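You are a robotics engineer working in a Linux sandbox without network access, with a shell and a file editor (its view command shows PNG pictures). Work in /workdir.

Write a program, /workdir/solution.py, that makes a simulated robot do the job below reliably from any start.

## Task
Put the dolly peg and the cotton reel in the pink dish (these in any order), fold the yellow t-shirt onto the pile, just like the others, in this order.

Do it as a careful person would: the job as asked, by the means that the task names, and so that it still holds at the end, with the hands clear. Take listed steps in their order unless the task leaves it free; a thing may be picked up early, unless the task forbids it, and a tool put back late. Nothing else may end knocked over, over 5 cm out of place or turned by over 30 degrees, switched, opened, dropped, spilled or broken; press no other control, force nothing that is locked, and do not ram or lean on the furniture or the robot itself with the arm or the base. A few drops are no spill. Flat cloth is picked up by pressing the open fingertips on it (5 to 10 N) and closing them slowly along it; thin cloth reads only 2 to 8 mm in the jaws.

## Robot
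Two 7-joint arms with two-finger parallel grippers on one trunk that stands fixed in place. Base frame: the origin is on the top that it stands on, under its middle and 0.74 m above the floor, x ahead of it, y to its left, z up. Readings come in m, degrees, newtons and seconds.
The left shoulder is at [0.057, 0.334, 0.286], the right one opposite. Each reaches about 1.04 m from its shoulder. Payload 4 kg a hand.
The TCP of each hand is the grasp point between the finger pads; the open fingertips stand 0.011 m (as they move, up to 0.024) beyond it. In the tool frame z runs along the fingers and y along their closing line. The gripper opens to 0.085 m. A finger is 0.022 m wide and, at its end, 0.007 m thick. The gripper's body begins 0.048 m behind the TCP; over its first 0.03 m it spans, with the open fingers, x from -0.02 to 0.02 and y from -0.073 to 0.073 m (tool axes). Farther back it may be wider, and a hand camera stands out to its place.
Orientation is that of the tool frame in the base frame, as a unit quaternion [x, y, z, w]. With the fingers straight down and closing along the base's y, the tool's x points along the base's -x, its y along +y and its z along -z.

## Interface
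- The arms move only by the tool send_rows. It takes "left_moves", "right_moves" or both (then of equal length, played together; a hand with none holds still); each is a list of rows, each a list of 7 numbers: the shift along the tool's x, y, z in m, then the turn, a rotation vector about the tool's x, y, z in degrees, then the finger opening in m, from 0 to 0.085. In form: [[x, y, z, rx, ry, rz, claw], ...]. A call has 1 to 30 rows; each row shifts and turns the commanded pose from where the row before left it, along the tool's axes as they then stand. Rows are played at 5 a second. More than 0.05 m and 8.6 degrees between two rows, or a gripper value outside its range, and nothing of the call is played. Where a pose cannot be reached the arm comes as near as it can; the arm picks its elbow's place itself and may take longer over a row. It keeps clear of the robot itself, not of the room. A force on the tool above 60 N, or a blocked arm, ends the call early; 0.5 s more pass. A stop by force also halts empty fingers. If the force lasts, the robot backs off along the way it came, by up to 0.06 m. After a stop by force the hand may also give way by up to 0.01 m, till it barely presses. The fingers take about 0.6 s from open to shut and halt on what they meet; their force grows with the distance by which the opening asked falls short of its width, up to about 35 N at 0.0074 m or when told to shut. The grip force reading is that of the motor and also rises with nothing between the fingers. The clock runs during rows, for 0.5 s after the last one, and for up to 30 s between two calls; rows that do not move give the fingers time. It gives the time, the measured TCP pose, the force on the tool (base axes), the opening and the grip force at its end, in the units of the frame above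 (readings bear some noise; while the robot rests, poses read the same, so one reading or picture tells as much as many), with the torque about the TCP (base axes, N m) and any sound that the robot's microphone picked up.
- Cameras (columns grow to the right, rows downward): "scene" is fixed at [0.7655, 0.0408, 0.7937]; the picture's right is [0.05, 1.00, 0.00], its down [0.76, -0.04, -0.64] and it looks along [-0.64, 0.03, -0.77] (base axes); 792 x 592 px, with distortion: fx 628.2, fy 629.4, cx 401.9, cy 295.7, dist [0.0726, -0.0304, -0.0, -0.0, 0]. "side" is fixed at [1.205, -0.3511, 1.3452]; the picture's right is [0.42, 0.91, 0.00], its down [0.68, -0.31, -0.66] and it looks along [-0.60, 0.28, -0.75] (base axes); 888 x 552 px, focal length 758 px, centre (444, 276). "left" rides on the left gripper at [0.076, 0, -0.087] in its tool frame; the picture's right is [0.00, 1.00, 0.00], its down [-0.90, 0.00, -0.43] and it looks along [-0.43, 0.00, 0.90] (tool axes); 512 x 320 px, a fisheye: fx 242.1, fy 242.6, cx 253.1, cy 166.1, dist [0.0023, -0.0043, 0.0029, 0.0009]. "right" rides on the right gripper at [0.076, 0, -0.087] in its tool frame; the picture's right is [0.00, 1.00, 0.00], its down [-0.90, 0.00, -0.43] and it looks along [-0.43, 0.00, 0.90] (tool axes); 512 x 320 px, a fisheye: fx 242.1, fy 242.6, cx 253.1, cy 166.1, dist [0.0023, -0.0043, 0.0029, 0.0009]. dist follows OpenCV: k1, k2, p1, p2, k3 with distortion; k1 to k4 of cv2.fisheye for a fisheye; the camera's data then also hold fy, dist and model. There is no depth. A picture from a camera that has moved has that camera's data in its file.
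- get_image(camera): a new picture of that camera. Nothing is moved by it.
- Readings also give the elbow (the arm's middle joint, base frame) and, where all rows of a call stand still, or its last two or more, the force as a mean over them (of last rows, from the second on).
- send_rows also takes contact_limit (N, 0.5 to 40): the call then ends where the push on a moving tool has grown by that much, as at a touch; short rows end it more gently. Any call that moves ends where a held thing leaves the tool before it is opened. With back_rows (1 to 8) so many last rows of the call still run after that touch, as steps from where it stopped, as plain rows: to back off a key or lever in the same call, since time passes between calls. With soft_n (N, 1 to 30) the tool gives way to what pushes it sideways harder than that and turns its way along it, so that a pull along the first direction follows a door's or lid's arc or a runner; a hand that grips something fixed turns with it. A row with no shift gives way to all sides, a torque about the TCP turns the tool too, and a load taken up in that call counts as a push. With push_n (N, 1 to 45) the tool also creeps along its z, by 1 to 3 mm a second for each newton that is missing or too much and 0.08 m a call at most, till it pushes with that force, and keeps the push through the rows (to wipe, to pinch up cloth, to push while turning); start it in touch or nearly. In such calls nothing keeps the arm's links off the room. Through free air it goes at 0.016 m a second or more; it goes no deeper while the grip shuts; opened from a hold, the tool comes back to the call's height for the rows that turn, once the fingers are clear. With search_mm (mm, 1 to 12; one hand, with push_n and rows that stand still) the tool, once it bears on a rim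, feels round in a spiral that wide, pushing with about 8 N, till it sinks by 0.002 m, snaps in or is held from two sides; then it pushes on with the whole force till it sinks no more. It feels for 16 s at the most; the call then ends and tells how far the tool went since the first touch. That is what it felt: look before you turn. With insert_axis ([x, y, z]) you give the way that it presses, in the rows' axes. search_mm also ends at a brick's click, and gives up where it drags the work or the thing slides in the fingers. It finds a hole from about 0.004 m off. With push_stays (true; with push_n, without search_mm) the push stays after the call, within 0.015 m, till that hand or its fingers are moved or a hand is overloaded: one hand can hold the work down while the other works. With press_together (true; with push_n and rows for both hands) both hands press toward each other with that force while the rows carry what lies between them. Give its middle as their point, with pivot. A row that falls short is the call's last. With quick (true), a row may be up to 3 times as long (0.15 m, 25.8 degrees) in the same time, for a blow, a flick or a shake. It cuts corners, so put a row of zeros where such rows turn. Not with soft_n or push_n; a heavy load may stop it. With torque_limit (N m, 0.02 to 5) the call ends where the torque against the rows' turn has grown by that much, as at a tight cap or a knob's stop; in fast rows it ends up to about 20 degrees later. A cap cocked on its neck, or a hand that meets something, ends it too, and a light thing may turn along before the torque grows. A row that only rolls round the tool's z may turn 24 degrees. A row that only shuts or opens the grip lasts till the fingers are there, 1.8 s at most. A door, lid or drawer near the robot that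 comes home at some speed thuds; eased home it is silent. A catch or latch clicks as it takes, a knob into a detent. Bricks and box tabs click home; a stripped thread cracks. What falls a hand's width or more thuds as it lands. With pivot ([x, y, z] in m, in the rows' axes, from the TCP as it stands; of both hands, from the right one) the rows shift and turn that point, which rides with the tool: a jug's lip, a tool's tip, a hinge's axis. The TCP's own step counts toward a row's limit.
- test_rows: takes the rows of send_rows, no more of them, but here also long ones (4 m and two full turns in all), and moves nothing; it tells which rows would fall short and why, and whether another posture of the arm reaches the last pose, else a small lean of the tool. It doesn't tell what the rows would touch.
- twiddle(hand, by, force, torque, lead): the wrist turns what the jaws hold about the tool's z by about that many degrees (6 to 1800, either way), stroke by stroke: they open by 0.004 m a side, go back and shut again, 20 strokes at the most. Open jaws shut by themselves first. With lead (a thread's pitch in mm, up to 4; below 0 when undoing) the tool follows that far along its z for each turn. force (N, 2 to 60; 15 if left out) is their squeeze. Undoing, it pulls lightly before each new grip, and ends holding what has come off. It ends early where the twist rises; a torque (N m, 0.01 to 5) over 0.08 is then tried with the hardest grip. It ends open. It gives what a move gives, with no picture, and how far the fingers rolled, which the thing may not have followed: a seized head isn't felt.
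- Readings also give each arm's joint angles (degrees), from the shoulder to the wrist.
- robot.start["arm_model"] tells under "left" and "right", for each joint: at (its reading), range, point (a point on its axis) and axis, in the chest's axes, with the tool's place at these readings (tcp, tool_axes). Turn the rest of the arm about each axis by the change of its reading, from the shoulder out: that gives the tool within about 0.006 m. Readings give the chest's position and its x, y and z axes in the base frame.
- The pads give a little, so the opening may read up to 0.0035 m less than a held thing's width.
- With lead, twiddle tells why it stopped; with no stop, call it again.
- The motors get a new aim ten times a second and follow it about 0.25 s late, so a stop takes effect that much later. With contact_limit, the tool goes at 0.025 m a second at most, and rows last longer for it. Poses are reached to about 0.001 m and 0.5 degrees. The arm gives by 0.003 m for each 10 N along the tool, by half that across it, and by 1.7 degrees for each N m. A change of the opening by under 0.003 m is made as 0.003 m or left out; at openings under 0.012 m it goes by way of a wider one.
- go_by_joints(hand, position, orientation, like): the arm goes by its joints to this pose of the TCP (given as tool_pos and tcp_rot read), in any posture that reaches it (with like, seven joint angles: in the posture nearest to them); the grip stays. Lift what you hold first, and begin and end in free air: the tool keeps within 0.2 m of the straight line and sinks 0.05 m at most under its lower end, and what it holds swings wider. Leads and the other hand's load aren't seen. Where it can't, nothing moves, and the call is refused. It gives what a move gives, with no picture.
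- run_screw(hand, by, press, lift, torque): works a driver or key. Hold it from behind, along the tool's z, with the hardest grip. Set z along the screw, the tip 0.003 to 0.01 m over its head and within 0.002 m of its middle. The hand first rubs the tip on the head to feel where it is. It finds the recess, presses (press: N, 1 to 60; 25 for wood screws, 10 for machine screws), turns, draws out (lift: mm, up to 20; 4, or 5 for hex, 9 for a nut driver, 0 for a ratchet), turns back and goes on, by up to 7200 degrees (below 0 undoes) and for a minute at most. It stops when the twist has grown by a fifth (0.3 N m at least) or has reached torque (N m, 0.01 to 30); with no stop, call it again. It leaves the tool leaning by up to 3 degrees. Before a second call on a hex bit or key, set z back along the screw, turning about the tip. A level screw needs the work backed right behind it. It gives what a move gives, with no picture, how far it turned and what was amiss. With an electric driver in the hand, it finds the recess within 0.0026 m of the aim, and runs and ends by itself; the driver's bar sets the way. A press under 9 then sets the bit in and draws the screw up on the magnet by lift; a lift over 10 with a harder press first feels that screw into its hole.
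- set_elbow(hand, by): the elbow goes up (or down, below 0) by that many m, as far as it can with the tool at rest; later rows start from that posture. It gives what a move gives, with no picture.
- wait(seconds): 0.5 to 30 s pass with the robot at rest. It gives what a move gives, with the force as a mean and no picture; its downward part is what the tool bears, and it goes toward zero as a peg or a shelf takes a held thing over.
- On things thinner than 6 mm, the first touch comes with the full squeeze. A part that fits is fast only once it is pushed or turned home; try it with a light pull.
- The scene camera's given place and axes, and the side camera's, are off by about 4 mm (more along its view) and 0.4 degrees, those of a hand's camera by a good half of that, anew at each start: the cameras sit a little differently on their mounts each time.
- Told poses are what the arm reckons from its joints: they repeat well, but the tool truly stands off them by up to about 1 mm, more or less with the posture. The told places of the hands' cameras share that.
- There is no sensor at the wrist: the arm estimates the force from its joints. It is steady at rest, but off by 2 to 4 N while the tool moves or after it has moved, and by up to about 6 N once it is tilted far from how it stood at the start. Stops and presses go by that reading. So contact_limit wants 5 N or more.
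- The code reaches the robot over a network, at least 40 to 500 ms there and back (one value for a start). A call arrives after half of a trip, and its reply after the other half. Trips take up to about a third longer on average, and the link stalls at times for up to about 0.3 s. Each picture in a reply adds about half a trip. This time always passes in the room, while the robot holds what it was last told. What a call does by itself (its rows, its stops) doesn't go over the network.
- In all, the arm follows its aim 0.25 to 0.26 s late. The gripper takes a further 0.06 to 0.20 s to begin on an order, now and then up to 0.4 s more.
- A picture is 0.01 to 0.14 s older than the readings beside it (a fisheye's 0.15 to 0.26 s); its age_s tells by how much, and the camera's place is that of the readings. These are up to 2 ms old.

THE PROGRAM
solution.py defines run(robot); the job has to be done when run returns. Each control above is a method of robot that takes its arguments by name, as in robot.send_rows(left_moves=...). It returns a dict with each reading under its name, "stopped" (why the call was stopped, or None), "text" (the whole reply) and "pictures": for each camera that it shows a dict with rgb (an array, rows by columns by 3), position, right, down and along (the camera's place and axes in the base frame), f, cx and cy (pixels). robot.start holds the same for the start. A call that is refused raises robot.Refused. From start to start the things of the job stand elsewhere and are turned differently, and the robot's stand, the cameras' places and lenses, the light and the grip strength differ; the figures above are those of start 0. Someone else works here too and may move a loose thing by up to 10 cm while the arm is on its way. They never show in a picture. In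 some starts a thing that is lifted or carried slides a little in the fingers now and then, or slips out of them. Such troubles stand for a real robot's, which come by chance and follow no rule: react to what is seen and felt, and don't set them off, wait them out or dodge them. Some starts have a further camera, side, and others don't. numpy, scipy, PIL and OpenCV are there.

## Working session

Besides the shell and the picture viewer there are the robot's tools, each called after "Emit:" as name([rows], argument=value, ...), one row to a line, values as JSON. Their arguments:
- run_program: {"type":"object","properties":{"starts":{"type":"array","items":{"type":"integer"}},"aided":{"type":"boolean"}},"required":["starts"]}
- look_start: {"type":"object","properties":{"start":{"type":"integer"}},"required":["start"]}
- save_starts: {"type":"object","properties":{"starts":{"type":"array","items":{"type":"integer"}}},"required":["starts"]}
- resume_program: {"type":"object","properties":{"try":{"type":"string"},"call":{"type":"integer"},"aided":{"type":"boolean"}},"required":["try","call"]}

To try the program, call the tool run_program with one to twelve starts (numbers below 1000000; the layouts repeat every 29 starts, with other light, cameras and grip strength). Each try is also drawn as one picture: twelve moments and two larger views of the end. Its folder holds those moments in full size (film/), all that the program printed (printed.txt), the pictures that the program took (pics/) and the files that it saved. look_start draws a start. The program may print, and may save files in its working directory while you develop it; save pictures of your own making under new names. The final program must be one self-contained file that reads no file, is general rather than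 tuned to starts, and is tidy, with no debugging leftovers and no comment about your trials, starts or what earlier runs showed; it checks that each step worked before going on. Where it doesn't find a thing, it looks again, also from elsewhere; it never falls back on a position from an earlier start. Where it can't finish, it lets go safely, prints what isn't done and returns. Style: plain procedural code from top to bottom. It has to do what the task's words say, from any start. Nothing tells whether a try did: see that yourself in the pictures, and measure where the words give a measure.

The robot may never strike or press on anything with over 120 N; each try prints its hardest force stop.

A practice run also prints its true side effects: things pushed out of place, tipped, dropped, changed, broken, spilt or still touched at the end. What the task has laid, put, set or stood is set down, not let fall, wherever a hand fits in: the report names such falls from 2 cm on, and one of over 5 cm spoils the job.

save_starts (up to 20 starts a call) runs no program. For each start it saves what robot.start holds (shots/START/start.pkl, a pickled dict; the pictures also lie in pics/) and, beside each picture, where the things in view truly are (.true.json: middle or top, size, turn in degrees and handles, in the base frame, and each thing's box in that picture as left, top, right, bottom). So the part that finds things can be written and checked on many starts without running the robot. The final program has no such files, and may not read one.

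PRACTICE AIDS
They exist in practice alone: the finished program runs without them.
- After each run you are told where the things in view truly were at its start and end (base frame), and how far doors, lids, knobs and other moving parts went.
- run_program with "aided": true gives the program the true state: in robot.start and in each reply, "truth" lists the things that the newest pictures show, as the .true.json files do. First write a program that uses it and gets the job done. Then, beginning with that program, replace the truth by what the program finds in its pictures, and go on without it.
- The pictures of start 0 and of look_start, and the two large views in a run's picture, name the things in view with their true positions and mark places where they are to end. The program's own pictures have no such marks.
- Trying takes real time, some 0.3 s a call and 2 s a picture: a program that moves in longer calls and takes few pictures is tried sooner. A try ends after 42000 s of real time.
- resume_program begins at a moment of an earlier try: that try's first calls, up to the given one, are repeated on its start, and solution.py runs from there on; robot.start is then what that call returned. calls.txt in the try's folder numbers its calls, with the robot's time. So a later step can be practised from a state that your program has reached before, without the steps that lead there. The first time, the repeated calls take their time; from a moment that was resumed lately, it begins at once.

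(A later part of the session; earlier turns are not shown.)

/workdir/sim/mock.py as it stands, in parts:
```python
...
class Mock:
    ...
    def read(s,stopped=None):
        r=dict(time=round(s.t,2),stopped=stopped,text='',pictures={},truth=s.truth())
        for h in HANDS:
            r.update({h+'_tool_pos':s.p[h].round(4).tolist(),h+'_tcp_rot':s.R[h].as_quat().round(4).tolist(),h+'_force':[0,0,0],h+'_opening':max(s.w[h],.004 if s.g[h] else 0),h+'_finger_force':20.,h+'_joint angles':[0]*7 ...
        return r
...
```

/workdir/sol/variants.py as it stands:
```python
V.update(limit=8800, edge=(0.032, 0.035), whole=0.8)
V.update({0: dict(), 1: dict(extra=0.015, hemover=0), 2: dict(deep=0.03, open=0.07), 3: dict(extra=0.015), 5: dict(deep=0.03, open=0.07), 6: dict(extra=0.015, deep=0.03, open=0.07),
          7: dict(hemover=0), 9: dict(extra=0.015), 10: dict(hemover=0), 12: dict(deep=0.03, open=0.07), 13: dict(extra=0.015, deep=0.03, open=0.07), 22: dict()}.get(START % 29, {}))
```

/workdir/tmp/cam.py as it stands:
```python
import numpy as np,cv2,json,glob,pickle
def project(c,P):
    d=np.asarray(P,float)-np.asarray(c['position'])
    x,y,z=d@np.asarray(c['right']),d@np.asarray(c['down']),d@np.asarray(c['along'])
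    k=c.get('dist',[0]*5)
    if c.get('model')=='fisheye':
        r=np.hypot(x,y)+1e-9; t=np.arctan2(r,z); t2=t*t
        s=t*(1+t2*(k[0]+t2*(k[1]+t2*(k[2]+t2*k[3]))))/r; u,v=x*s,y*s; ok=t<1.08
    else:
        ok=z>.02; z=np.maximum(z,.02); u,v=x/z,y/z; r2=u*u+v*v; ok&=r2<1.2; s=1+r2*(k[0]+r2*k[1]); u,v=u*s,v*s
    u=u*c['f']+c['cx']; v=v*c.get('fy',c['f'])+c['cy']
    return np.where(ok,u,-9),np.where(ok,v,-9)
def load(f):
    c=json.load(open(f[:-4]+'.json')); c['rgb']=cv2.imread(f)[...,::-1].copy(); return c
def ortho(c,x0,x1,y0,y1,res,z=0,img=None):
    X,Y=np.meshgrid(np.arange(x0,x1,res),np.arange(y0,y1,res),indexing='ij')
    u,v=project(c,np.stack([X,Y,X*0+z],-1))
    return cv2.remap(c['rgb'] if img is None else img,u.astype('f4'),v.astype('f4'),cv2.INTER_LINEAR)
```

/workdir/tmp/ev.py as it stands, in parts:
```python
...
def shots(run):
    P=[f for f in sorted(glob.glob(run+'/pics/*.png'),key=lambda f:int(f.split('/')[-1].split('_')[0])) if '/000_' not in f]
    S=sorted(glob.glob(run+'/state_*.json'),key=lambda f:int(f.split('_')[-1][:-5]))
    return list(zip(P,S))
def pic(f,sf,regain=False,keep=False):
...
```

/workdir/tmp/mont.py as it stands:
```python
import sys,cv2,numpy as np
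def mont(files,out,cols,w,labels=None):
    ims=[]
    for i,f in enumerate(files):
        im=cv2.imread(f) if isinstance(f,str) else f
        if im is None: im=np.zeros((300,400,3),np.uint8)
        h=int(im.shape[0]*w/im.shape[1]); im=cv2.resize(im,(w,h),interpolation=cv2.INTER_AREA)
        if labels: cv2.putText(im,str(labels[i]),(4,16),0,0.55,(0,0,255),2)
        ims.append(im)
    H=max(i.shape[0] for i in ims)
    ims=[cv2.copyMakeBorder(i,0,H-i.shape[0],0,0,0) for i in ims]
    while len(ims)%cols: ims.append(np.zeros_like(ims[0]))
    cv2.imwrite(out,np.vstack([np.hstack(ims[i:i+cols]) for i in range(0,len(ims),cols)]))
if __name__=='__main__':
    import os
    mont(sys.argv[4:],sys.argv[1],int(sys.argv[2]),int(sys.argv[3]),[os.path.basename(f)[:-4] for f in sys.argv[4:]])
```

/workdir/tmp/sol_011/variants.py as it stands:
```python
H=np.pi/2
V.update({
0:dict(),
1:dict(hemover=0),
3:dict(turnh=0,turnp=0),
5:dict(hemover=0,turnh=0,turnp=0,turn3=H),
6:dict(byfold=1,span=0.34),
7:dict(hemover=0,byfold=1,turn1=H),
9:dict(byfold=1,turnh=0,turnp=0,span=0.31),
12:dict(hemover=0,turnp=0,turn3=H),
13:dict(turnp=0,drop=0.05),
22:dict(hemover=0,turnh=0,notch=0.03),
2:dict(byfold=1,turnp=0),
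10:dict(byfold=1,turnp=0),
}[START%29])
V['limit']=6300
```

```bash
cd /workdir/runs; sed -n 1,75p 006_start13/solution.py | cut -c1-220; for s in 13 42 71 100 129 158 187 216 245 274; do echo "== $s"; grep -v "^t=\|real=" 006_start$s/printed.txt | cut -c1-200 | head -12; done
```

```text
exec(open('/workdir/tmp/lib0.py').read())
def run(robot):
    init(robot); load_model(robot.start); st=robot.start
    k=int(os.getcwd().split('start')[-1])//29
    print('variant',k)
    go(robot,left=[([.42,.2,.3],None,None)])
    jump(robot,'left',[.42,.2,.3],ori(-20)); jump(robot,'right',[.39,-.3,.25],ori(0))
    d=np.array(thing('pink dish',st)['centre'])
    for n,off in (('dolly peg',.025),('cotton reel',-.02)):
        t=thing(n,st); c=np.array(t['centre']); peg='peg' in n
        hd=best_head('right',c,t['yaw'] if peg else 0); z=.027 if peg else .034
        go(robot,right=[([c[0],c[1],.12],hd,.06),([c[0],c[1],z],hd,.06)]); go(robot,right=[(None,None,0)]); say(n)
        a=np.radians(121); q=d[:2]+(off*.8*np.array([np.cos(a),np.sin(a)]) if peg else off*np.array([np.cos(a),np.sin(a)]))
        hd=best_head('right',q,31)
        q=d[:2]+np.array([np.cos(a),np.sin(a)])*(.035 if peg else -.025)+(0 if not peg else 0)
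        if peg: q=d[:2]+.022*np.array([np.cos(a),np.sin(a)]); hd=best_head('right',q,31); 
        go(robot,right=[([c[0],c[1],.1],None,0),([q[0],q[1],.1],hd,0),([q[0],q[1],z+.006],hd,0)]); go(robot,right=[(None,None,.03 if peg else .045)]); go(robot,right=[([q[0],q[1],.15],None,None)]); say('put')
    t=thing('yellow t-shirt',st); c=np.array(t['centre'])
    p,top=[(t['corners'][2],.015),(t['own_corners'][2],.035),(t['corners'][1],.035),(t['corners'][2],.015)][k%4]
    p=np.array(p); u=(p-c)[:2]; u/=np.linalg.norm(u)
    if k%4==1: u=np.array([0,1.])
    w,F,across=[(.04,8,True),(.04,8,False),(.03,6,True)][k//4%3]
    def take(h,p,u,top=.015):
        q=p[:2]-u*(.022 if across else .012); a=np.degrees(np.arctan2(u[1],u[0]))
        pinch(robot,h,q,best_head(h,q,a if across else a+90),w,F,top)
    take('right',p,u,top)
    q=pose('right')[0]
    go(robot,right=[([q[0],q[1]-.03,.2],None,0),([.36,.0,.55],40,0),([.38,.08,.68],50,0)],left=[([.42,.3,.3],None,None)]*2+[([.5,.45,.3],0,None)]); say('hang'); tell()
    snap(robot,'side','hang'); snap(robot,'scene','hang')
    t=shirt(); low=min(c[2] for c in t['own_corners']); L=.68-low
    go(robot,right=[([.36,.09,L-.02],50,0),([.36,-.26,max(L-.42,.12)],20,0)],left=[(None,None,None),([.38,.14,.25],-20,.085)]); say('laid'); tell()
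    P=table_points(snap(robot,'left','laid')); snap(robot,'scene','laid')
    tip=P[np.argmax(P[:,1])]; near=P[np.linalg.norm(P-tip,axis=1)<.04]; u=tip-near.mean(0); u/=np.linalg.norm(u); print('tip',tip,u)
    take('left',tip,u)
    a=pose('left')[0]; D=L-.06
    go(robot,left=[([a[0],a[1],.15],None,0),([.42,D/2-.08,.48],-20,0)],right=[([.38,-.26,.3],None,0),([.42,-D/2-.08,.48],20,0)]); say('spread'); tell()
    snap(robot,'side','diag'); snap(robot,'scene','diag')
    go(robot,left=[([.46,D/2-.08,.33],-20,0),([.2,D/2-.08,.1],-30,0)],right=[([.46,-D/2-.08,.33],20,0),([.24,-D/2-.08,.1],20,0)]); say('laid2'); tell()
    snap(robot,'side','laid2'); snap(robot,'scene','laid2')
== 13
variant 0
ik left [19. 11. -0. 95.  0. 74.  0.] 0.0
  got [19.8, 11.1, 0.4, 95.4, -0.2, 73.5, 0.6] None
ik right [  5.   7.  -0. 110.   0.  63.  -5.] 0.0
  got [8.3, 6.9, 3.5, 110.3, -0.3, 62.7, -4.6] None
    # right joints allow a turn about the tool's z of: [180.0, -290.0]
   shirt {'centre': [0.382, 0.086, 0.439], 'own_corners': [[0.419, 0.089, 0.605], [0.438, 0.081, 0.527], [0.403, 0.019, 0.277], [0.417, 0.058, 0.29]], 'neck': [0.366, 0.098, 0.27], 'lies_open': 0.09, 
   shirt {'centre': [0.334, -0.097, 0.028], 'own_corners': [[0.354, -0.283, 0.04], [0.372, -0.267, 0.002], [0.369, -0.037, 0.001], [0.371, -0.008, 0.001]], 'neck': [0.321, 0.06, 0.015], 'lies_open': 0
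tip [0.276 0.082] [-0.027  1.   ]
    # left joints allow a turn about the tool's z of: [210.0, -280.0]
   shirt {'centre': [0.428, -0.073, 0.391], 'own_corners': [[0.419, -0.281, 0.405], [0.396, -0.262, 0.324], [0.419, 0.072, 0.345], [0.458, -0.007, 0.217]], 'neck': [0.427, 0.107, 0.435], 'lies_open': 
   shirt {'centre': [0.249, -0.077, 0.035], 'own_corners': [[0.225, -0.291, 0.039], [0.276, -0.269, 0.002], [0.251, 0.071, 0.001], [0.412, -0.025, 0.004]], 'neck': [0.21, 0.102, 0.055], 'lies_open': 0
== 42
variant 1
ik left [19. 11. -0. 95.  0. 74.  0.] 0.0
  got [20.4, 11.1, 1.0, 95.4, -0.2, 73.4, 0.7] None
ik right [  5.   7.  -0. 110.   0.  63.  -5.] 0.0
  got [2.0, 7.2, -3.2, 110.1, 0.4, 62.8, -5.2] None
    # right joints allow a turn about the tool's z of: [270.0, -210.0]
   shirt {'centre': [0.398, 0.12, 0.498], 'own_corners': [[0.442, 0.178, 0.322], [0.447, 0.167, 0.457], [0.402, 0.102, 0.667], [0.352, 0.159, 0.304]], 'neck': [0.392, 0.043, 0.479], 'lies_open': 0.11,
   shirt {'centre': [0.348, -0.114, 0.03], 'own_corners': [[0.329, 0.078, 0.015], [0.484, -0.081, 0.003], [0.384, -0.263, 0.092], [0.298, 0.011, 0.002]], 'neck': [0.335, -0.137, 0.002], 'lies_open': 0
tip [0.328 0.07 ] [-0.093  0.996]
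    # left joints allow a turn about the tool's z of: [200.0, -280.0]
   shirt {'centre': [0.428, -0.116, 0.358], 'own_corners': [[0.399, 0.1, 0.458], [0.475, -0.088, 0.265], [0.442, -0.24, 0.454], [0.424, -0.032, 0.162]], 'neck': [0.406, -0.248, 0.277], 'lies_open': 0.
   shirt {'centre': [0.288, -0.117, 0.026], 'own_corners': [[0.182, 0.104, 0.085], [0.396, -0.08, 0.012], [0.26, -0.243, 0.075], [0.458, -0.025, 0.001]], 'neck': [0.335, -0.233, 0.001], 'lies_open': 0
== 71
variant 2
ik left [20. 11. -0. 95.  0. 74.  0.] 0.0
  got [20.5, 11.1, 0.8, 95.3, -0.1, 73.6, 0.3] None
ik right [  5.   7.  -0. 110.   0.  63.  -5.] 0.0
  got [3.5, 7.1, -1.8, 110.2, 0.3, 62.6, -5.4] None
STOP stopped in row 9 (right hand): the force on the tool passed its limit at 62 N (the readings are from after the stop); the commanded pose is now the measured one
    # right joints allow a turn about the tool's z of: [280.0, -220.0]
    # stops so far: 1, the hardest at 62 N
   shirt {'centre': [0.403, 0.112, 0.516], 'own_corners': [[0.428, 0.154, 0.311], [0.41, 0.088, 0.362], [0.412, 0.049, 0.571], [0.373, 0.111, 0.39]], 'neck': [0.364, 0.099, 0.592], 'lies_open': 0.11, 
   shirt {'centre': [0.38, -0.12, 0.029], 'own_corners': [[0.451, 0.062, 0.002], [0.368, -0.012, 0.001], [0.347, -0.239, 0.001], [0.366, -0.005, 0.007]], 'neck': [0.338, -0.224, 0.022], 'lies_open': 0
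tip [0.44  0.072] [0.05  0.999]
    # left joints allow a turn about the tool's z of: [170.0, -280.0]
== 100
variant 3
ik left [19. 11. -0. 95.  0. 74.  0.] 0.0
  got [21.4, 11.2, 2.2, 95.3, -0.4, 73.6, 1.0] None
ik right [  5.   7.  -0. 110.   0.  63.  -5.] 0.0
  got [7.0, 7.1, 2.4, 110.1, -0.4, 63.0, -4.6] None
STOP stopped in row 9 (right hand): the force on the tool passed its limit at 104 N (the readings are from after the stop); the commanded pose is now the measured one
    # right joints allow a turn about the tool's z of: [180.0, -290.0]
    # stops so far: 1, the hardest at 104 N
   shirt {'centre': [0.377, 0.084, 0.436], 'own_corners': [[0.414, 0.083, 0.598], [0.431, 0.076, 0.522], [0.37, 0.011, 0.272], [0.402, 0.049, 0.288]], 'neck': [0.372, 0.083, 0.267], 'lies_open': 0.1, 
   shirt {'centre': [0.324, -0.09, 0.031], 'own_corners': [[0.356, -0.281, 0.039], [0.366, -0.268, 0.002], [0.358, -0.041, 0.001], [0.364, 0.0, 0.001]], 'neck': [0.337, 0.049, 0.002], 'lies_open': 0.2
tip [0.298 0.088] [-0.094  0.996]
    # left joints allow a turn about the tool's z of: [210.0, -280.0]
== 129
variant 4
ik left [19. 11. -0. 95.  0. 74.  0.] 0.0
  got [20.5, 11.1, 1.2, 95.4, -0.4, 73.4, 0.9] None
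ik right [  5.   7.  -0. 110.   0.  63.  -5.] 0.0
  got [9.0, 6.9, 4.4, 110.4, -0.5, 62.6, -4.5] None
STOP stopped in row 3 (right hand): the held thing left the tool; the commanded pose is now the measured one
    # right joints allow a turn about the tool's z of: [270.0, -200.0]
   shirt {'centre': [0.394, 0.099, 0.398], 'own_corners': [[0.374, 0.067, 0.543], [0.357, 0.063, 0.497], [0.36, 0.052, 0.265], [0.443, 0.163, 0.288]], 'neck': [0.377, 0.073, 0.267], 'lies_open': 0.14,
   shirt {'centre': [0.368, -0.028, 0.026], 'own_corners': [[0.33, -0.192, 0.005], [0.324, -0.134, 0.006], [0.323, 0.023, 0.001], [0.463, 0.085, 0.014]], 'neck': [0.358, 0.047, 0.011], 'lies_open': 0.
tip [0.314 0.118] [-0.228  0.974]
    # left joints allow a turn about the tool's z of: [300.0, -190.0]
   shirt {'centre': [0.428, -0.045, 0.338], 'own_corners': [[0.409, -0.235, 0.337], [0.397, -0.207, 0.297], [0.426, 0.086, 0.361], [0.482, -0.003, 0.176]], 'neck': [0.454, 0.066, 0.397], 'lies_open': 
== 158
variant 5
ik left [19. 11. -0. 95.  0. 74.  0.] 0.0
  got [21.3, 11.2, 2.3, 95.3, -0.7, 73.7, 1.0] None
ik right [  5.   7.  -0. 110.   0.  63.  -5.] 0.0
  got [6.4, 7.0, 1.6, 110.2, -0.2, 62.7, -4.8] None
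    # right joints allow a turn about the tool's z of: [180.0, -300.0]
   shirt {'centre': [0.385, 0.09, 0.479], 'own_corners': [[0.335, 0.141, 0.291], [0.356, 0.151, 0.417], [0.398, 0.109, 0.647], [0.379, 0.03, 0.287]], 'neck': [0.44, 0.141, 0.484], 'lies_open': 0.12, '
   shirt {'centre': [0.322, -0.134, 0.028], 'own_corners': [[0.255, 0.069, 0.005], [0.319, -0.042, 0.038], [0.371, -0.25, 0.081], [0.295, -0.031, 0.001]], 'neck': [0.402, -0.175, 0.009], 'lies_open': 
tip [0.264 0.072] [-0.166  0.986]
    # left joints allow a turn about the tool's z of: [310.0, -180.0]
   shirt {'centre': [0.408, -0.144, 0.347], 'own_corners': [[0.417, 0.088, 0.447], [0.454, -0.111, 0.262], [0.434, -0.239, 0.44], [0.389, -0.085, 0.145]], 'neck': [0.437, -0.273, 0.271], 'lies_open': 
   shirt {'centre': [0.274, -0.147, 0.024], 'own_corners': [[0.206, 0.086, 0.069], [0.368, -0.113, 0.021], [0.245, -0.244, 0.059], [0.423, -0.079, 0.001]], 'neck': [0.337, -0.299, 0.008], 'lies_open':
== 187
variant 6
ik left [19. 11. -0. 95.  0. 74.  0.] 0.0
  got [22.1, 11.1, 2.8, 95.5, -0.4, 73.5, 0.8] None
ik right [  5.   7.  -0. 110.   0.  63.  -5.] 0.0
  got [4.6, 7.1, -0.4, 110.1, -0.1, 62.7, -4.9] None
    # right joints allow a turn about the tool's z of: [200.0, -310.0]
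   shirt {'centre': [0.384, 0.1, 0.488], 'own_corners': [[0.361, 0.097, 0.261], [0.349, 0.141, 0.358], [0.428, 0.171, 0.606], [0.374, 0.045, 0.343]], 'neck': [0.447, 0.071, 0.583], 'lies_open': 0.09, 
   shirt {'centre': [0.347, -0.123, 0.029], 'own_corners': [[0.359, 0.076, 0.003], [0.29, 0.027, 0.024], [0.409, -0.198, 0.018], [0.334, -0.028, 0.001]], 'neck': [0.394, -0.272, 0.027], 'lies_open': 0
tip [0.36  0.078] [0.082 0.997]
    # left joints allow a turn about the tool's z of: [280.0, -200.0]
   shirt {'centre': [0.418, -0.112, 0.393], 'own_corners': [[0.419, 0.098, 0.454], [0.366, 0.052, 0.418], [0.469, -0.202, 0.372], [0.405, -0.106, 0.195]], 'neck': [0.422, -0.293, 0.37], 'lies_open': 0
   shirt {'centre': [0.246, -0.114, 0.038], 'own_corners': [[0.199, 0.101, 0.077], [0.152, 0.044, 0.049], [0.315, -0.212, 0.005], [0.413, -0.111, 0.002]], 'neck': [0.262, -0.304, 0.016], 'lies_open': 
== 216
variant 7
ik left [19. 11. -0. 95.  0. 73.  0.] 0.0
  got [21.0, 11.1, 1.8, 95.5, -0.5, 73.4, 1.1] None
ik right [  5.   7.  -0. 110.   0.  63.  -5.] 0.0
  got [8.7, 6.9, 4.2, 110.4, -0.6, 62.7, -4.4] None
STOP stopped in row 3 (right hand): the held thing left the tool; the commanded pose is now the measured one
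    # right joints allow a turn about the tool's z of: [270.0, -200.0]
   shirt {'centre': [0.396, 0.108, 0.401], 'own_corners': [[0.366, 0.097, 0.546], [0.361, 0.106, 0.497], [0.346, 0.095, 0.265], [0.466, 0.137, 0.3]], 'neck': [0.391, 0.091, 0.272], 'lies_open': 0.13, 
   shirt {'centre': [0.376, -0.025, 0.027], 'own_corners': [[0.363, -0.198, 0.002], [0.331, -0.129, 0.006], [0.326, 0.038, 0.001], [0.466, 0.084, 0.005]], 'neck': [0.385, 0.06, 0.004], 'lies_open': 0.
tip [0.358 0.126] [0.084 0.996]
    # left joints allow a turn about the tool's z of: [270.0, -210.0]
   shirt {'centre': [0.427, -0.049, 0.327], 'own_corners': [[0.403, -0.234, 0.336], [0.376, -0.22, 0.295], [0.387, 0.104, 0.311], [0.48, -0.008, 0.175]], 'neck': [0.462, 0.074, 0.41], 'lies_open': 0.2
== 245
variant 8
ik left [20. 11. -0. 95.  0. 74.  0.] 0.0
  got [19.8, 11.3, 0.2, 95.2, 0.0, 73.7, 0.4] None
ik right [  5.   7.  -0. 110.   0.  63.  -5.] 0.0
  got [7.8, 7.0, 3.1, 110.2, -0.3, 62.9, -4.7] None
    # right joints allow a turn about the tool's z of: [180.0, -290.0]
   shirt {'centre': [0.382, 0.092, 0.436], 'own_corners': [[0.423, 0.083, 0.592], [0.436, 0.069, 0.52], [0.396, 0.023, 0.272], [0.42, 0.067, 0.288]], 'neck': [0.365, 0.097, 0.268], 'lies_open': 0.1, '
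   shirt {'centre': [0.333, -0.09, 0.025], 'own_corners': [[0.344, -0.282, 0.021], [0.359, -0.25, 0.002], [0.369, -0.021, 0.001], [0.374, -0.005, 0.001]], 'neck': [0.313, 0.075, 0.002], 'lies_open': 0
tip [0.262 0.09 ] [-0.146  0.989]
    # left joints allow a turn about the tool's z of: [220.0, -280.0]
   shirt {'centre': [0.435, -0.074, 0.373], 'own_corners': [[0.436, -0.301, 0.37], [0.41, -0.27, 0.318], [0.442, 0.058, 0.272], [0.464, -0.009, 0.201]], 'neck': [0.43, 0.108, 0.418], 'lies_open': 0.17
   shirt {'centre': [0.269, -0.079, 0.027], 'own_corners': [[0.268, -0.297, 0.004], [0.284, -0.278, 0.001], [0.349, 0.063, 0.002], [0.436, -0.018, 0.008]], 'neck': [0.224, 0.108, 0.044], 'lies_open': 
== 274
variant 9
ik left [20. 11. -0. 95.  0. 74.  0.] 0.0
  got [20.8, 11.2, 1.5, 95.3, -0.3, 73.7, 0.8] None
ik right [  5.   7.  -0. 110.   0.  63.  -5.] 0.0
  got [4.7, 7.2, -0.2, 110.0, 0.0, 63.0, -4.8] None
STOP stopped in row 9 (right hand): the force on the tool passed its limit at 89 N (the readings are from after the stop); the commanded pose is now the measured one
    # right joints allow a turn about the tool's z of: [270.0, -210.0]
    # stops so far: 1, the hardest at 89 N
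STOP stopped in row 17 (right hand): the held thing left the tool; the commanded pose is now the measured one
   shirt {'centre': [0.347, 0.006, 0.023], 'own_corners': [[0.399, 0.062, 0.001], [0.428, -0.024, 0.001], [0.348, -0.012, 0.024], [0.304, 0.051, 0.001]], 'neck': [0.277, -0.101, 0.002], 'lies_open': 0
   shirt {'centre': [0.346, 0.006, 0.023], 'own_corners': [[0.399, 0.062, 0.002], [0.428, -0.024, 0.001], [0.348, -0.012, 0.024], [0.304, 0.051, 0.001]], 'neck': [0.277, -0.101, 0.002], 'lies_open': 0
tip [0.288 0.114] [-0.365  0.931]
```

```bash
cd /workdir/tmp; cat fs.py; cat > ld.py <<'E'
import json,glob,cv2,numpy as np,os,sys
G={};exec(compile(open('/workdir/tmp/clean.py').read(),'/workdir/tmp/clean.py','exec'),G);now=G['now']
G['log']=lambda *a:None;G['show']=lambda *a,**k:None
src=open('/workdir/sol/dev.py').read();exec([l for l in src.split('\n') if l.startswith('V = ')][0],G)
np.set_printoptions(precision=3,suppress=True,linewidth=200)
def states(d):
    """(call number, state, picture-loader) for the hand pictures of a run"""
    out=[]
    pics=sorted(glob.glob(d+'/pics/*.png'))
    for f in sorted(glob.glob(d+'/state_*.json')):
        out.append((int(f[-8:-5]),json.load(open(f))))
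    return out,pics
E
python - <<'E'
from ld import *
s,p=states('../runs/012_start0');print(len(s),len(p));print([(n,q['who'][:40]) for n,q in s]);print([os.path.basename(x) for x in p])
E
```

```text
from ev import *
import time
G['V']={'notch':.02}
ims=[]
for s in sys.argv[2].split(','):
    run=f'/workdir/runs/{sys.argv[1]}_start{s}'
    for f,sf in shots(run):
        who=json.load(open(sf))['who']
        if not any(k in who for k in sys.argv[3].split(',')) or 'take_picture' not in who: continue
        c,st,T=pic(f,sf);y=T.get('yellow t-shirt')
        if not y: continue
        view,mask=G['cloth_in']([c],np.array(y['centre'][:2]))
        if not mask.any(): continue
        t=time.time();fr,sg,fit=G['find_side'](view,mask);t=time.time()-t
        o=G['place'](fr,G['ONE_SIDE_FOLDED']*[sg,1]);whole=G['overlap'](view,mask,o);sp=G['side_spots'](view,mask,fr,sg)
        im=view['rgb'][...,::-1].copy();im[~view['known']]//=2;P=lambda p:((p-view['xy'][0,0])/view['cell'])[...,::-1].astype('i4')
        cv2.polylines(im,[P(o)],True,(0,0,255),1)
        for p in ([] if sp is None else sp): cv2.circle(im,tuple(map(int,P(p))),4,(255,0,255),-1)
        im=im[60:-60,60:-60].copy();cv2.putText(im,'%s %.2f %.2f %d'%(s,fit,whole,G['face_up'](view,mask)),(3,20),0,.7,(255,0,0),2);ims.append(im)
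print(t);mont(ims,'g.png',8,215)
52 56
[(4, 'take_picture/survey'), (5, 'take_picture/survey'), (7, 'take_picture/survey'), (8, 'take_picture/survey'), (11, 'take_picture/look_at/find/find_pile'), (13, 'take_picture/look_at/find'), (16, 'take_picture/look_at/find/find_dish'), (18, 'take_picture/look_at/find/put_in_dish'), (20, 'take_picture/take_small/put_in_dish'), (22, 'take_picture/take_small/put_in_dish'), (24, 'take_picture/put_in_dish'), (25, 'take_picture/put_in_dish'), (27, 'take_picture/look_at/find_dish/put_in_di'), (29, 'take_picture/look_at/find/put_in_dish'), (31, 'take_picture/take_small/put_in_dish'), (33, 'take_picture/take_small/put_in_dish'), (38, 'take_picture/set_in_dish/put_in_dish'), (44, 'take_picture/look_at/find_dish/put_in_di'), (46, 'take_picture/look_at/find_dish/put_in_di'), (49, 'take_picture/look_at/find/put_in_dish'), (52, 'take_picture/take_small/put_in_dish'), (54, 'take_picture/take_small/put_in_dish'), (59, 'take_picture/set_in_dish/put_in_dish'), (65, 'take_picture/look_at/find_dish/put_in_di'), (67, 'take_picture/slide_dish/make_room'), (76, 'take_picture/look_at/find_dish/slide_dis'), (79, 'take_picture/look_at/find/fold_sides'), (80, 'show/fold_sides/shirt'), (87, 'take_picture/look_at/draw_out/fold_sides'), (88, 'show/draw_out/fold_sides/shirt'), (96, 'take_picture/look_over/fold_sides/shirt'), (98, 'take_picture/look_over/fold_sides/shirt'), (100, 'take_picture/look_over/fold_sides/shirt'), (101, 'show/fold_sides/shirt'), (107, 'take_picture/look_at/draw_out/fold_sides'), (108, 'show/draw_out/fold_sides/shirt'), (116, 'take_picture/look_over/fold_sides/shirt'), (118, 'take_picture/look_over/fold_sides/shirt'), (120, 'take_picture/look_over/fold_sides/shirt'), (121, 'show/fold_sides/shirt'), (125, 'show/lay_flat/fold_sides/shirt'),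 (127, 'show/lay_flat/fold_sides/shirt'), (132, 'take_picture/look_over/fold_sides/shirt'), (134, 'take_picture/look_over/fold_sides/shirt'), (135, 'show/fold_sides/shirt'), (142, 'take_picture/look_over/fold_in_half/shir'), (144, 'take_picture/look_over/fold_in_half/shir'), (145, 'show/fold_in_half/shirt'), (152, 'take_picture/look_over/put_on_pile/shirt'), (154, 'take_picture/look_over/put_on_pile/shirt'), (155, 'show/put_on_pile/shirt'), (161, 'show/shirt')]
['000_left.png', '000_right.png', '000_scene.png', '000_side.png', '006_left.png', '007_right.png', '009_left.png', '011_right.png', '015_left.png', '017_left.png', '021_right.png', '024_right.png', '026_right.png', '028_right.png', '031_left.png', '032_right.png', '034_right.png', '037_right.png', '039_right.png', '041_right.png', '048_right.png', '055_right.png', '058_right.png', '061_left.png', '066_right.png', '068_right.png', '075_right.png', '082_right.png', '085_right.png', '096_right.png', '099_left.png', '100_side.png', '110_right.png', '111_side.png', '121_left.png', '123_left.png', '126_left.png', '127_side.png', '134_right.png', '135_side.png', '145_left.png', '147_left.png', '149_left.png', '151_side.png', '156_side.png', '158_side.png', '164_left.png', '166_left.png', '167_side.png', '175_right.png', '177_right.png', '178_side.png', '187_left.png', '189_left.png', '190_side.png', '197_side.png']
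```

```bash
cd /workdir/tmp; cat ev.py; cat > mkdata.py <<'E'
from ev import *
import pickle,re
G['V']={'notch':.02}
for b in sys.argv[1].split(','):
  data=[]
  for run in sorted(glob.glob(f'/workdir/runs/{b}_start*')):
    if not glob.glob(run+'/state_*'): continue
    group=[];S=list(shots(run))
    for i,(f,sf) in enumerate(S):
        who=json.load(open(sf))['who']
        if 'take_picture' not in who: continue
        if not re.search('fold_sides|draw_out|find_sleeve|fold_|put_on_pile|look_over|shirt',who): continue
        c,st,T=pic(f,sf);y=T.get('yellow t-shirt');group.append(c)
        nxt=json.load(open(S[i+1][1]))['who'] if i+1<len(S) else ''
        if 'look_over' in who and 'look_over' in nxt and len(group)<3: continue
        pics,group=group,[]
        if not y: continue
        view,mask=G['cloth_in'](pics,np.array(y['centre'][:2]),0.025 if '/find/' in who else 0.005)
        if mask.any(): data.append(dict(run=run.split('/')[-1],who=who,view=view,mask=mask,truth=y,table=G['now']['table'],n=int(sf[-8:-5]),poses=st['poses']))
  pickle.dump(data,open(f'data{b}.pkl','wb'));print(b,len(data))
E
python mkdata.py 011,012; python - <<'E'
from ld import *
import pickle
from mont import mont
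D=pickle.load(open('data012.pkl','rb'));ims=[]
for d in D:
    if '/find/' in d['who']:
        v=d['view'];t=d['truth'];im=cv2.resize(v['rgb'][150:290,150:290,::-1],None,fx=3,fy=3,interpolation=cv2.INTER_CUBIC)
        m=cv2.resize(d['mask'][150:290,150:290].astype('u1')*255,None,fx=3,fy=3);im[cv2.Canny(m,100,200)>0]=(255,0,0)
        for k,p in enumerate(t['own_corners']+[t['neck']]):
            q=((np.array(p[:2])-v['xy'][150,150])/v['cell']*3)[::-1].astype(int);cv2.circle(im,tuple(map(int,q)),3,(0,0,255),-1);cv2.putText(im,'01234'[k],tuple(map(int,q+4)),0,.5,(0,0,255),1)
        cv2.putText(im,d['run'],(3,14),0,.5,(255,0,255),1);ims.append(im)
mont(ims,'g.png',4,420)
E
```

```text
import sys,glob,json,numpy as np,cv2
sys.path.insert(0,'/workdir/tmp')
from cam import load
from mont import mont
np.set_printoptions(precision=3,suppress=True,linewidth=220)
G={'log':lambda *a:None}
exec(compile(open('/workdir/tmp/clean.py').read(),'/workdir/tmp/clean.py','exec'),G)
now=G['now']
class Fake:
    def __init__(s,c): s.c=c
    def get_image(s,camera): return {'pictures':{camera:s.c}}
def shots(run):
    P=[f for f in sorted(glob.glob(run+'/pics/*.png'),key=lambda f:int(f.split('/')[-1].split('_')[0])) if '/000_' not in f]
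    S=sorted(glob.glob(run+'/state_*.json'),key=lambda f:int(f.split('_')[-1][:-5]))
    return list(zip(P,S))
def pic(f,sf,regain=False,keep=False):
    st=json.load(open(sf));h=f.split('_')[-1][:-4]
    for k in('left','right'): now[k]=np.array(st['poses'][k])
    now['reply']={k+'_opening':st['open'][k] for k in('left','right')}
    if not keep: now['gain']={} if regain else {k:np.array(v,np.float32) for k,v in st['gain'].items()}
    now['table']=tuple(np.array(st['table']))
    c=load(f)
    if h in('left','right'): c=G['take_picture'](Fake(c),h)
    return c,st,{t['name']:t for t in st['truth']}
011 57
012 94
```

View /workdir/tmp/g.png

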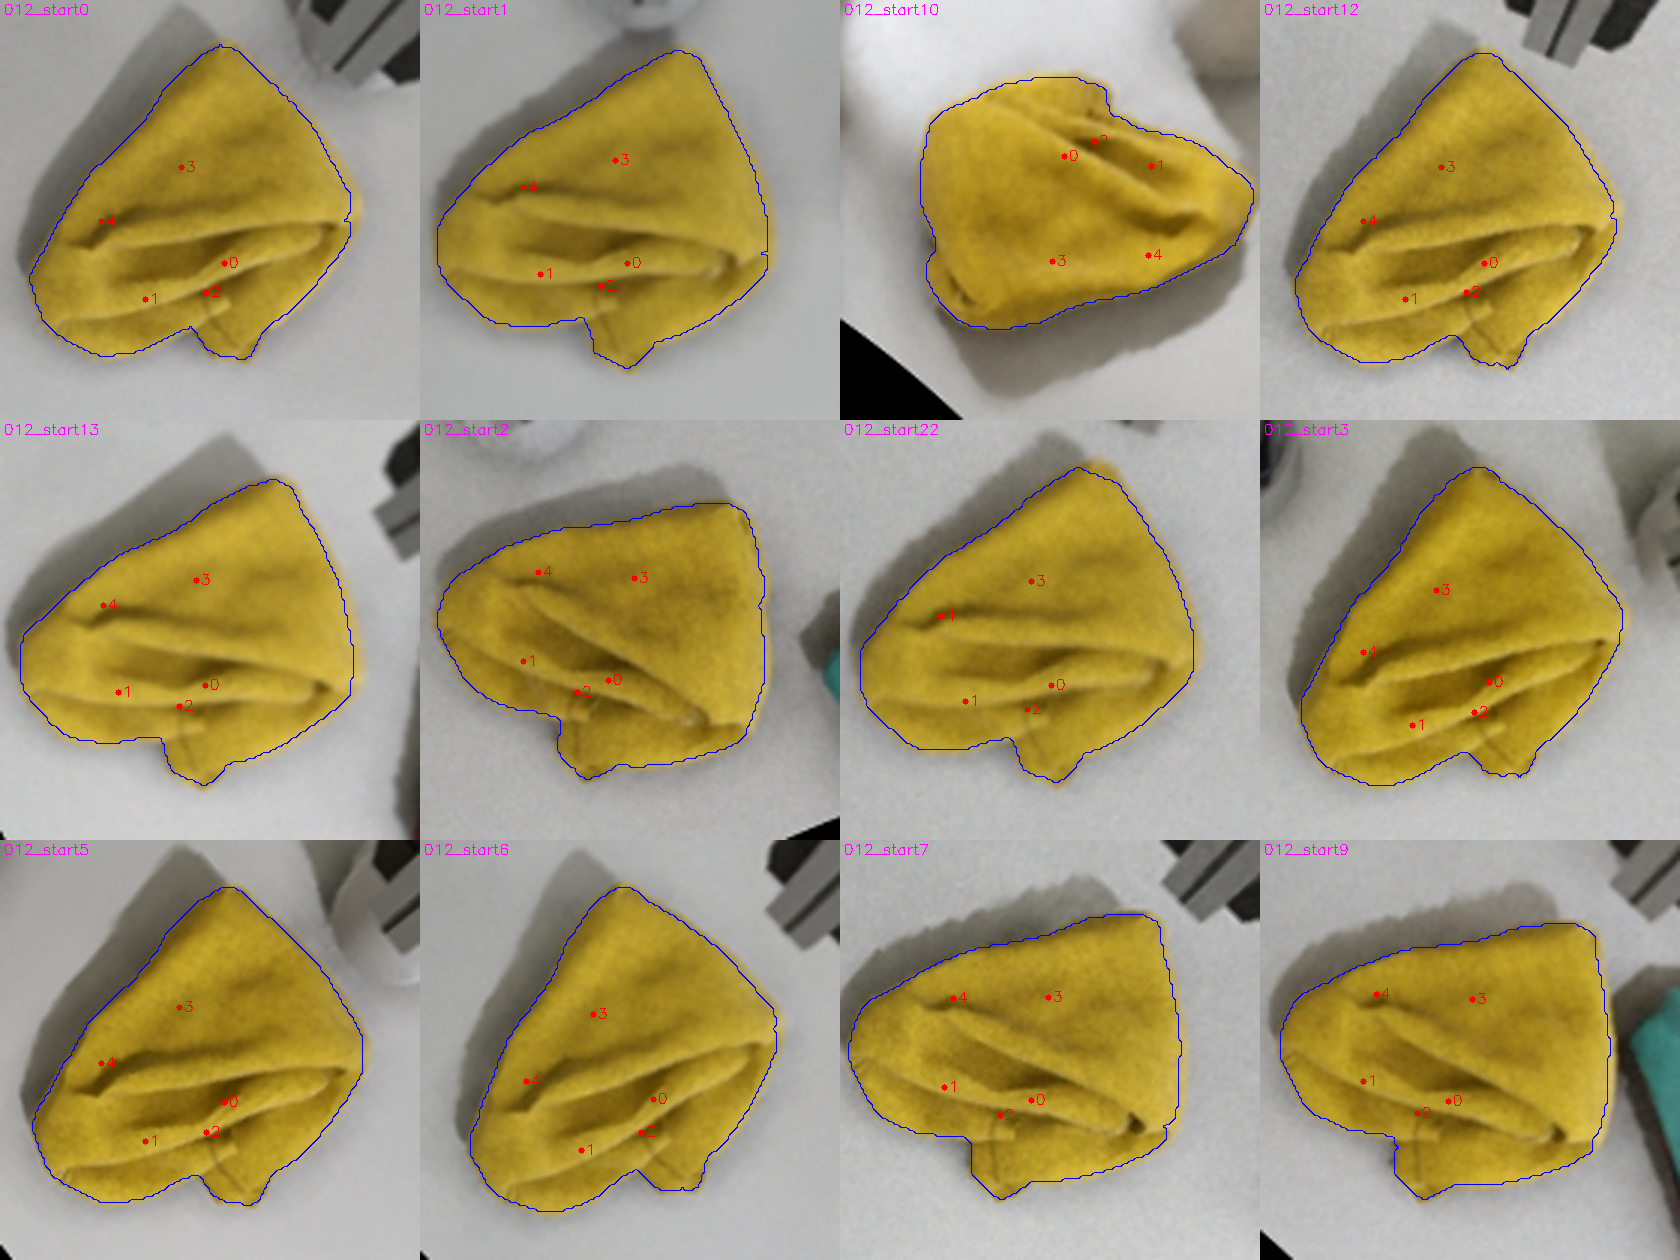

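```bash
cd /workdir/runs; f(){ grep -v "^ *#" $1/log.txt | grep -m1 -B$3 -A$4 "$2" | cut -c1-210; }; f 012_start6 "blocked" 34 4; echo ======; f 012_start12 "blocked" 36 12
```

```text
SHOW laid {'centre': [0.28, 0.073, 0.014], 'own_corners': [[0.255, -0.125, 0.106], [0.445, -0.129, 0.002], [0.511, 0.173, 0.003], [0.084, 0.153, 0.029]], 'neck': [0.268, 0.248, 0.014], 'lies_open': 0.76, 'top_z
131 t=309.3 real=7837 carry/lay_flat/fold_sides {'left_moves': 10, 'right_moves': 10}
      l [0.0972, 0.1481, 0.073] F[1.5, -3.0, 0.0] o0.0035 g26.5 q[53, 26, -23, 137, 8, 34, 7]
      r [0.2529, -0.1133, 0.1144] F[-2.0, -0.1, -1.7] o0.0035 g26.7 q[175, -29, 117, 132, 38, 41, -176]
132 t=310.5 real=7881 carry/lay_flat/fold_sides {'left_moves': 9, 'right_moves': 9}
      l [0.1207, 0.1495, 0.0893] F[1.1, -1.8, -1.0] o0.0035 g27.4 q[47, 22, -24, 138, 8, 36, 12]
      r [0.2507, -0.1151, 0.1138] F[-1.2, -1.8, 0.9] o0.0035 g27.2 q[175, -29, 117, 132, 38, 40, -176]
133 t=312.4 real=7935 carry/lay_flat/fold_sides {'left_moves': 7, 'right_moves': 7}
      l [0.1483, 0.1506, 0.0959] F[2.2, -0.1, -1.2] o0.0035 g26.8 q[42, 20, -23, 137, 9, 35, 17]
      r [0.2501, -0.1155, 0.1129] F[0.8, -1.8, -0.4] o0.0035 g26.5 q[175, -30, 117, 132, 38, 40, -176]
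134 t=313.6 real=7963 carry/lay_flat/fold_sides {'left_moves': 6, 'right_moves': 6}
      l [0.1758, 0.1514, 0.0914] F[0.9, -1.6, -1.0] o0.0035 g27.0 q[38, 20, -22, 137, 11, 33, 21]
      r [0.2489, -0.1156, 0.1117] F[-1.1, -1.8, -0.1] o0.0035 g26.6 q[175, -30, 117, 132, 38, 40, -176]
135 t=314.7 real=7990 carry/lay_flat/fold_sides {'left_moves': 5, 'right_moves': 5}
      l [0.2022, 0.1512, 0.0829] F[0.1, -0.4, -0.6] o0.0035 g27.2 q[35, 22, -20, 136, 14, 31, 24]
      r [0.2476, -0.1165, 0.1105] F[-0.2, -1.5, 1.2] o0.0035 g26.8 q[175, -30, 117, 133, 38, 40, -176]
136 t=315.9 real=8021 carry/lay_flat/fold_sides {'left_moves': 4, 'right_moves': 4}
      l [0.2254, 0.1509, 0.0734] F[-0.4, 0.6, 0.9] o0.0035 g26.9 q[33, 24, -18, 136, 16, 28, 25]
      r [0.2466, -0.1161, 0.109] F[-0.3, -1.6, 1.5] o0.0035 g26.7 q[176, -30, 117, 133, 39, 40, -176]
137 t=317.1 real=8052 carry/lay_flat/fold_sides {'left_moves': 3, 'right_moves': 3}
      l [0.25, 0.1518, 0.0624] F[0.3, -0.1, -0.8] o0.0035 g26.5 q[31, 26, -17, 135, 18, 25, 27]
      r [0.2464, -0.1173, 0.1081] F[2.7, -1.9, -0.1] o0.0035 g26.5 q[175, -30, 117, 133, 39, 39, -175]
138 t=318.4 real=8085 carry/lay_flat/fold_sides {'left_moves': 3, 'right_moves': 3}
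      l [0.2671, 0.1521, 0.0564] F[-0.9, 0.1, -0.9] o0.0035 g27.2 q[29, 28, -16, 134, 20, 24, 29]
      r [0.2453, -0.1174, 0.1069] F[0.9, -1.9, -1.0] o0.0035 g26.4 q[175, -30, 117, 133, 39, 39, -176]
139 t=320.1 real=8121 let_go/put_down/fold_sides {'left_moves': 1, 'right_moves': 1}
      l [0.2667, 0.1524, 0.056] F[-0.6, -0.1, -1.0] o0.0305 g0.0 q[29, 28, -16, 134, 20, 24, 29]
      r [0.2455, -0.1174, 0.1069] F[0.9, -2.0, -1.1] o0.0305 g0.1 q[175, -30, 117, 133, 39, 39, -176]
140 t=321.7 real=8151 let_go/put_down/fold_sides {'left_moves': 3, 'right_moves': 3}
      l [0.2678, 0.1494, 0.1665] F[-1.6, -0.2, -1.6] o0.0305 g0.1 q[20, 12, -25, 125, 7, 48, 40]
      r [0.2473, -0.118, 0.2165] F[-1.8, -1.2, -0.2] o0.0305 g0.0 q[151, -17, 94, 122, 16, 58, -155]
141 t=323.7 real=8157 look_over/fold_sides/shirt {'left_moves': 11, 'right_moves': 11}
      l [0.2954, 0.0954, 0.2594] F[0.1, -0.1, -0.4] o0.0 g33.5 q[24, 9, -25, 107, 5, 67, 26]
      r [0.2953, -0.1969, 0.2768] F[0.6, -1.6, 0.1] o0.0 g33.4 q[128, -31, 70, 116, 27, 78, -127]
      STOP stopped in row 6 (right hand): the arm was blocked (upper arm on something outside); the commanded pose is now the measured one
142 t=0.0 real=8160 take_picture/look_over/fold_sides/shirt {'camera': 'left'}
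143 t=325.8 real=8165 look_over/fold_sides/shirt {'left_moves': 8, 'right_moves': 8}
      l [0.2957, 0.0939, 0.2638] F[1.6, -1.0, -2.3] o0.0 g33.4 q[24, 9, -25, 106, 4, 68, 25]
      r [0.2968, -0.1997, 0.2801] F[-0.4, -2.0, -0.2] o0.0 g33.8 q[128, -31, 68, 116, 28, 79, -125]
======
62 t=0.0 real=424 take_picture/look_at/find_dish/put_in_dish {'camera': 'right'}
63 t=113.1 real=433 look_at/find/put_in_dish {'right_moves': 6}
      r [0.1638, -0.0343, 0.2062] F[-1.2, -0.3, -1.5] o0.0 g24.5 q[18, 19, -65, 117, 20, 56, -22]
64 t=0.0 real=435 take_picture/look_at/find/put_in_dish {'camera': 'right'}
near peg ((array([ 0.163, -0.019]), np.float64(1.0427233074072102)), np.float64(0.936823272705078))
65 t=115.0 real=441 take_small/put_in_dish {'right_moves': 6}
      r [0.1696, -0.0063, 0.1484] F[-2.4, 2.8, 3.3] o0.0424 g0.1 q[42, 52, -46, 86, 19, 91, -32]
66 t=0.0 real=442 take_picture/take_small/put_in_dish {'camera': 'right'}
67 t=116.3 real=446 take_small/put_in_dish {'right_moves': 2}
      r [0.1694, -0.008, 0.0794] F[-1.8, 2.7, 1.5] o0.0424 g0.0 q[43, 58, -44, 88, 22, 83, -34]
68 t=0.0 real=447 take_picture/take_small/put_in_dish {'camera': 'right'}
69 t=119.2 real=457 take_small/put_in_dish {'right_moves': 2, 'contact_limit': 12}
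      r [0.1687, -0.0089, 0.0245] F[-1.8, 2.5, 8.1] o0.0428 g0.2 q[44, 63, -41, 89, 25, 77, -34]
70 t=120.8 real=464 take_small/put_in_dish {'right_moves': 2}
      r [0.169, -0.008, 0.026] F[-2.8, 2.7, 9.2] o0.0149 g31.6 q[44, 63, -41, 89, 25, 77, -34]
71 t=122.0 real=470 set_in_dish/put_in_dish {'right_moves': 3}
      r [0.1695, -0.0085, 0.0698] F[-2.0, 3.4, 2.0] o0.0149 g32.2 q[43, 59, -43, 89, 23, 82, -34]
72 t=126.0 real=488 set_in_dish/put_in_dish {'right_moves': 17}
      r [0.0513, -0.1513, 0.0722] F[0.3, -2.4, -1.3] o0.0149 g31.9 q[92, 51, -53, 133, 51, 71, -28]
73 t=0.0 real=491 take_picture/set_in_dish/put_in_dish {'camera': 'right'}
74 t=128.3 real=502 set_in_dish/put_in_dish {'right_moves': 4}
      r [0.0525, -0.1503, 0.1907] F[-2.1, -1.0, -0.7] o0.0149 g31.9 q[79, 33, -68, 126, 35, 85, -9]
75 t=0.0 real=504 take_picture/set_in_dish/put_in_dish {'camera': 'right'}
   STRAIN right 1.91 2 / 3 [ 0.026 -0.185  0.053  2.382  0.475 -0.451]
76 t=131.8 real=519 set_in_dish/put_in_dish {'right_moves': 5}
      r [0.0146, -0.1758, 0.0723] F[-2.1, -1.0, 1.5] o0.0149 g31.9 q[111, 39, -15, 127, 19, 55, -6]
77 t=0.0 real=521 take_picture/set_in_dish/put_in_dish {'camera': 'right'}
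   STRAIN right 1.92 0 / 2 [ 0.025 -0.186  0.053  2.378  0.47  -0.452]
78 t=134.3 real=532 set_in_dish/put_in_dish {'right_moves': 1, 'contact_limit': 7}
      r [0.0144, -0.1751, 0.0386] F[-1.9, -2.2, 2.0] o0.0149 g32.6 q[116, 43, -9, 128, 18, 48, -5]
      STOP stopped in row 1 (right hand): the force on the tool changed by as much as was asked; the commanded pose now lies on the row's line, as far along as the tool got
79 t=135.5 real=538 set_in_dish/put_in_dish {'right_moves': 2}
      r [0.0144, -0.1751, 0.0386] F[-1.9, -2.4, 0.3] o0.026 g0.0 q[116, 43, -9, 128, 18, 48, -5]
   STRAIN right 1.82 0 / 3 [ 0.025 -0.185  0.02   2.387  0.473 -0.448]
80 t=140.6 real=556 set_in_dish/put_in_dish {'right_moves': 5}
      r [0.0113, -0.1752, 0.0841] F[-1.2, -0.9, 0.1] o0.026 g0.1 q[150, 40, 40, 128, -12, 55, 36]
      STOP stopped in row 3 (right hand): the arm was blocked (forearm on something outside); the commanded pose is now the measured one
   STRAIN right 2.27 0 / 8 [ 0.021 -0.185  0.065  2.36   0.437 -0.455]
81 t=145.3 real=572 rest/put_in_dish {'right_moves': 22}
      r [0.2292, -0.2123, 0.2938] F[-2.1, 0.6, 0.5] o0.026 g0.1 q[124, -27, 53, 120, 24, 85, -23]
      STOP stopped in row 16 (right hand): the arm was blocked (upper arm on something outside); the commanded pose is now the measured one
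82 t=0.0 real=574 take_picture/look_at/find_dish/put_in_dish {'camera': 'right'}
83 t=148.9 real=587 slide_dish/make_room {'right_moves': 4}
      r [0.1095, -0.2038, 0.1605] F[-0.7, 3.3, 3.7] o0.026 g0.1 q[108, 27, 69, 133, -20, 70, 24]
84 t=0.0 real=588 take_picture/slide_dish/make_room {'camera': 'right'}
85 t=150.2 real=593 slide_dish/make_room {'right_moves': 2}
      r [0.11, -0.2025, 0.0764] F[-2.1, 1.7, 1.8] o0.026 g0.0 q[96, 41, 56, 137, -35, 57, 38]
86 t=152.2 real=599 slide_dish/make_room {'right_moves': 1, 'contact_limit': 8}
      r [0.1097, -0.2035, 0.042] F[-0.8, 1.0, 3.8] o0.026 g0.1 q[92, 46, 50, 138, -42, 52, 43]
```

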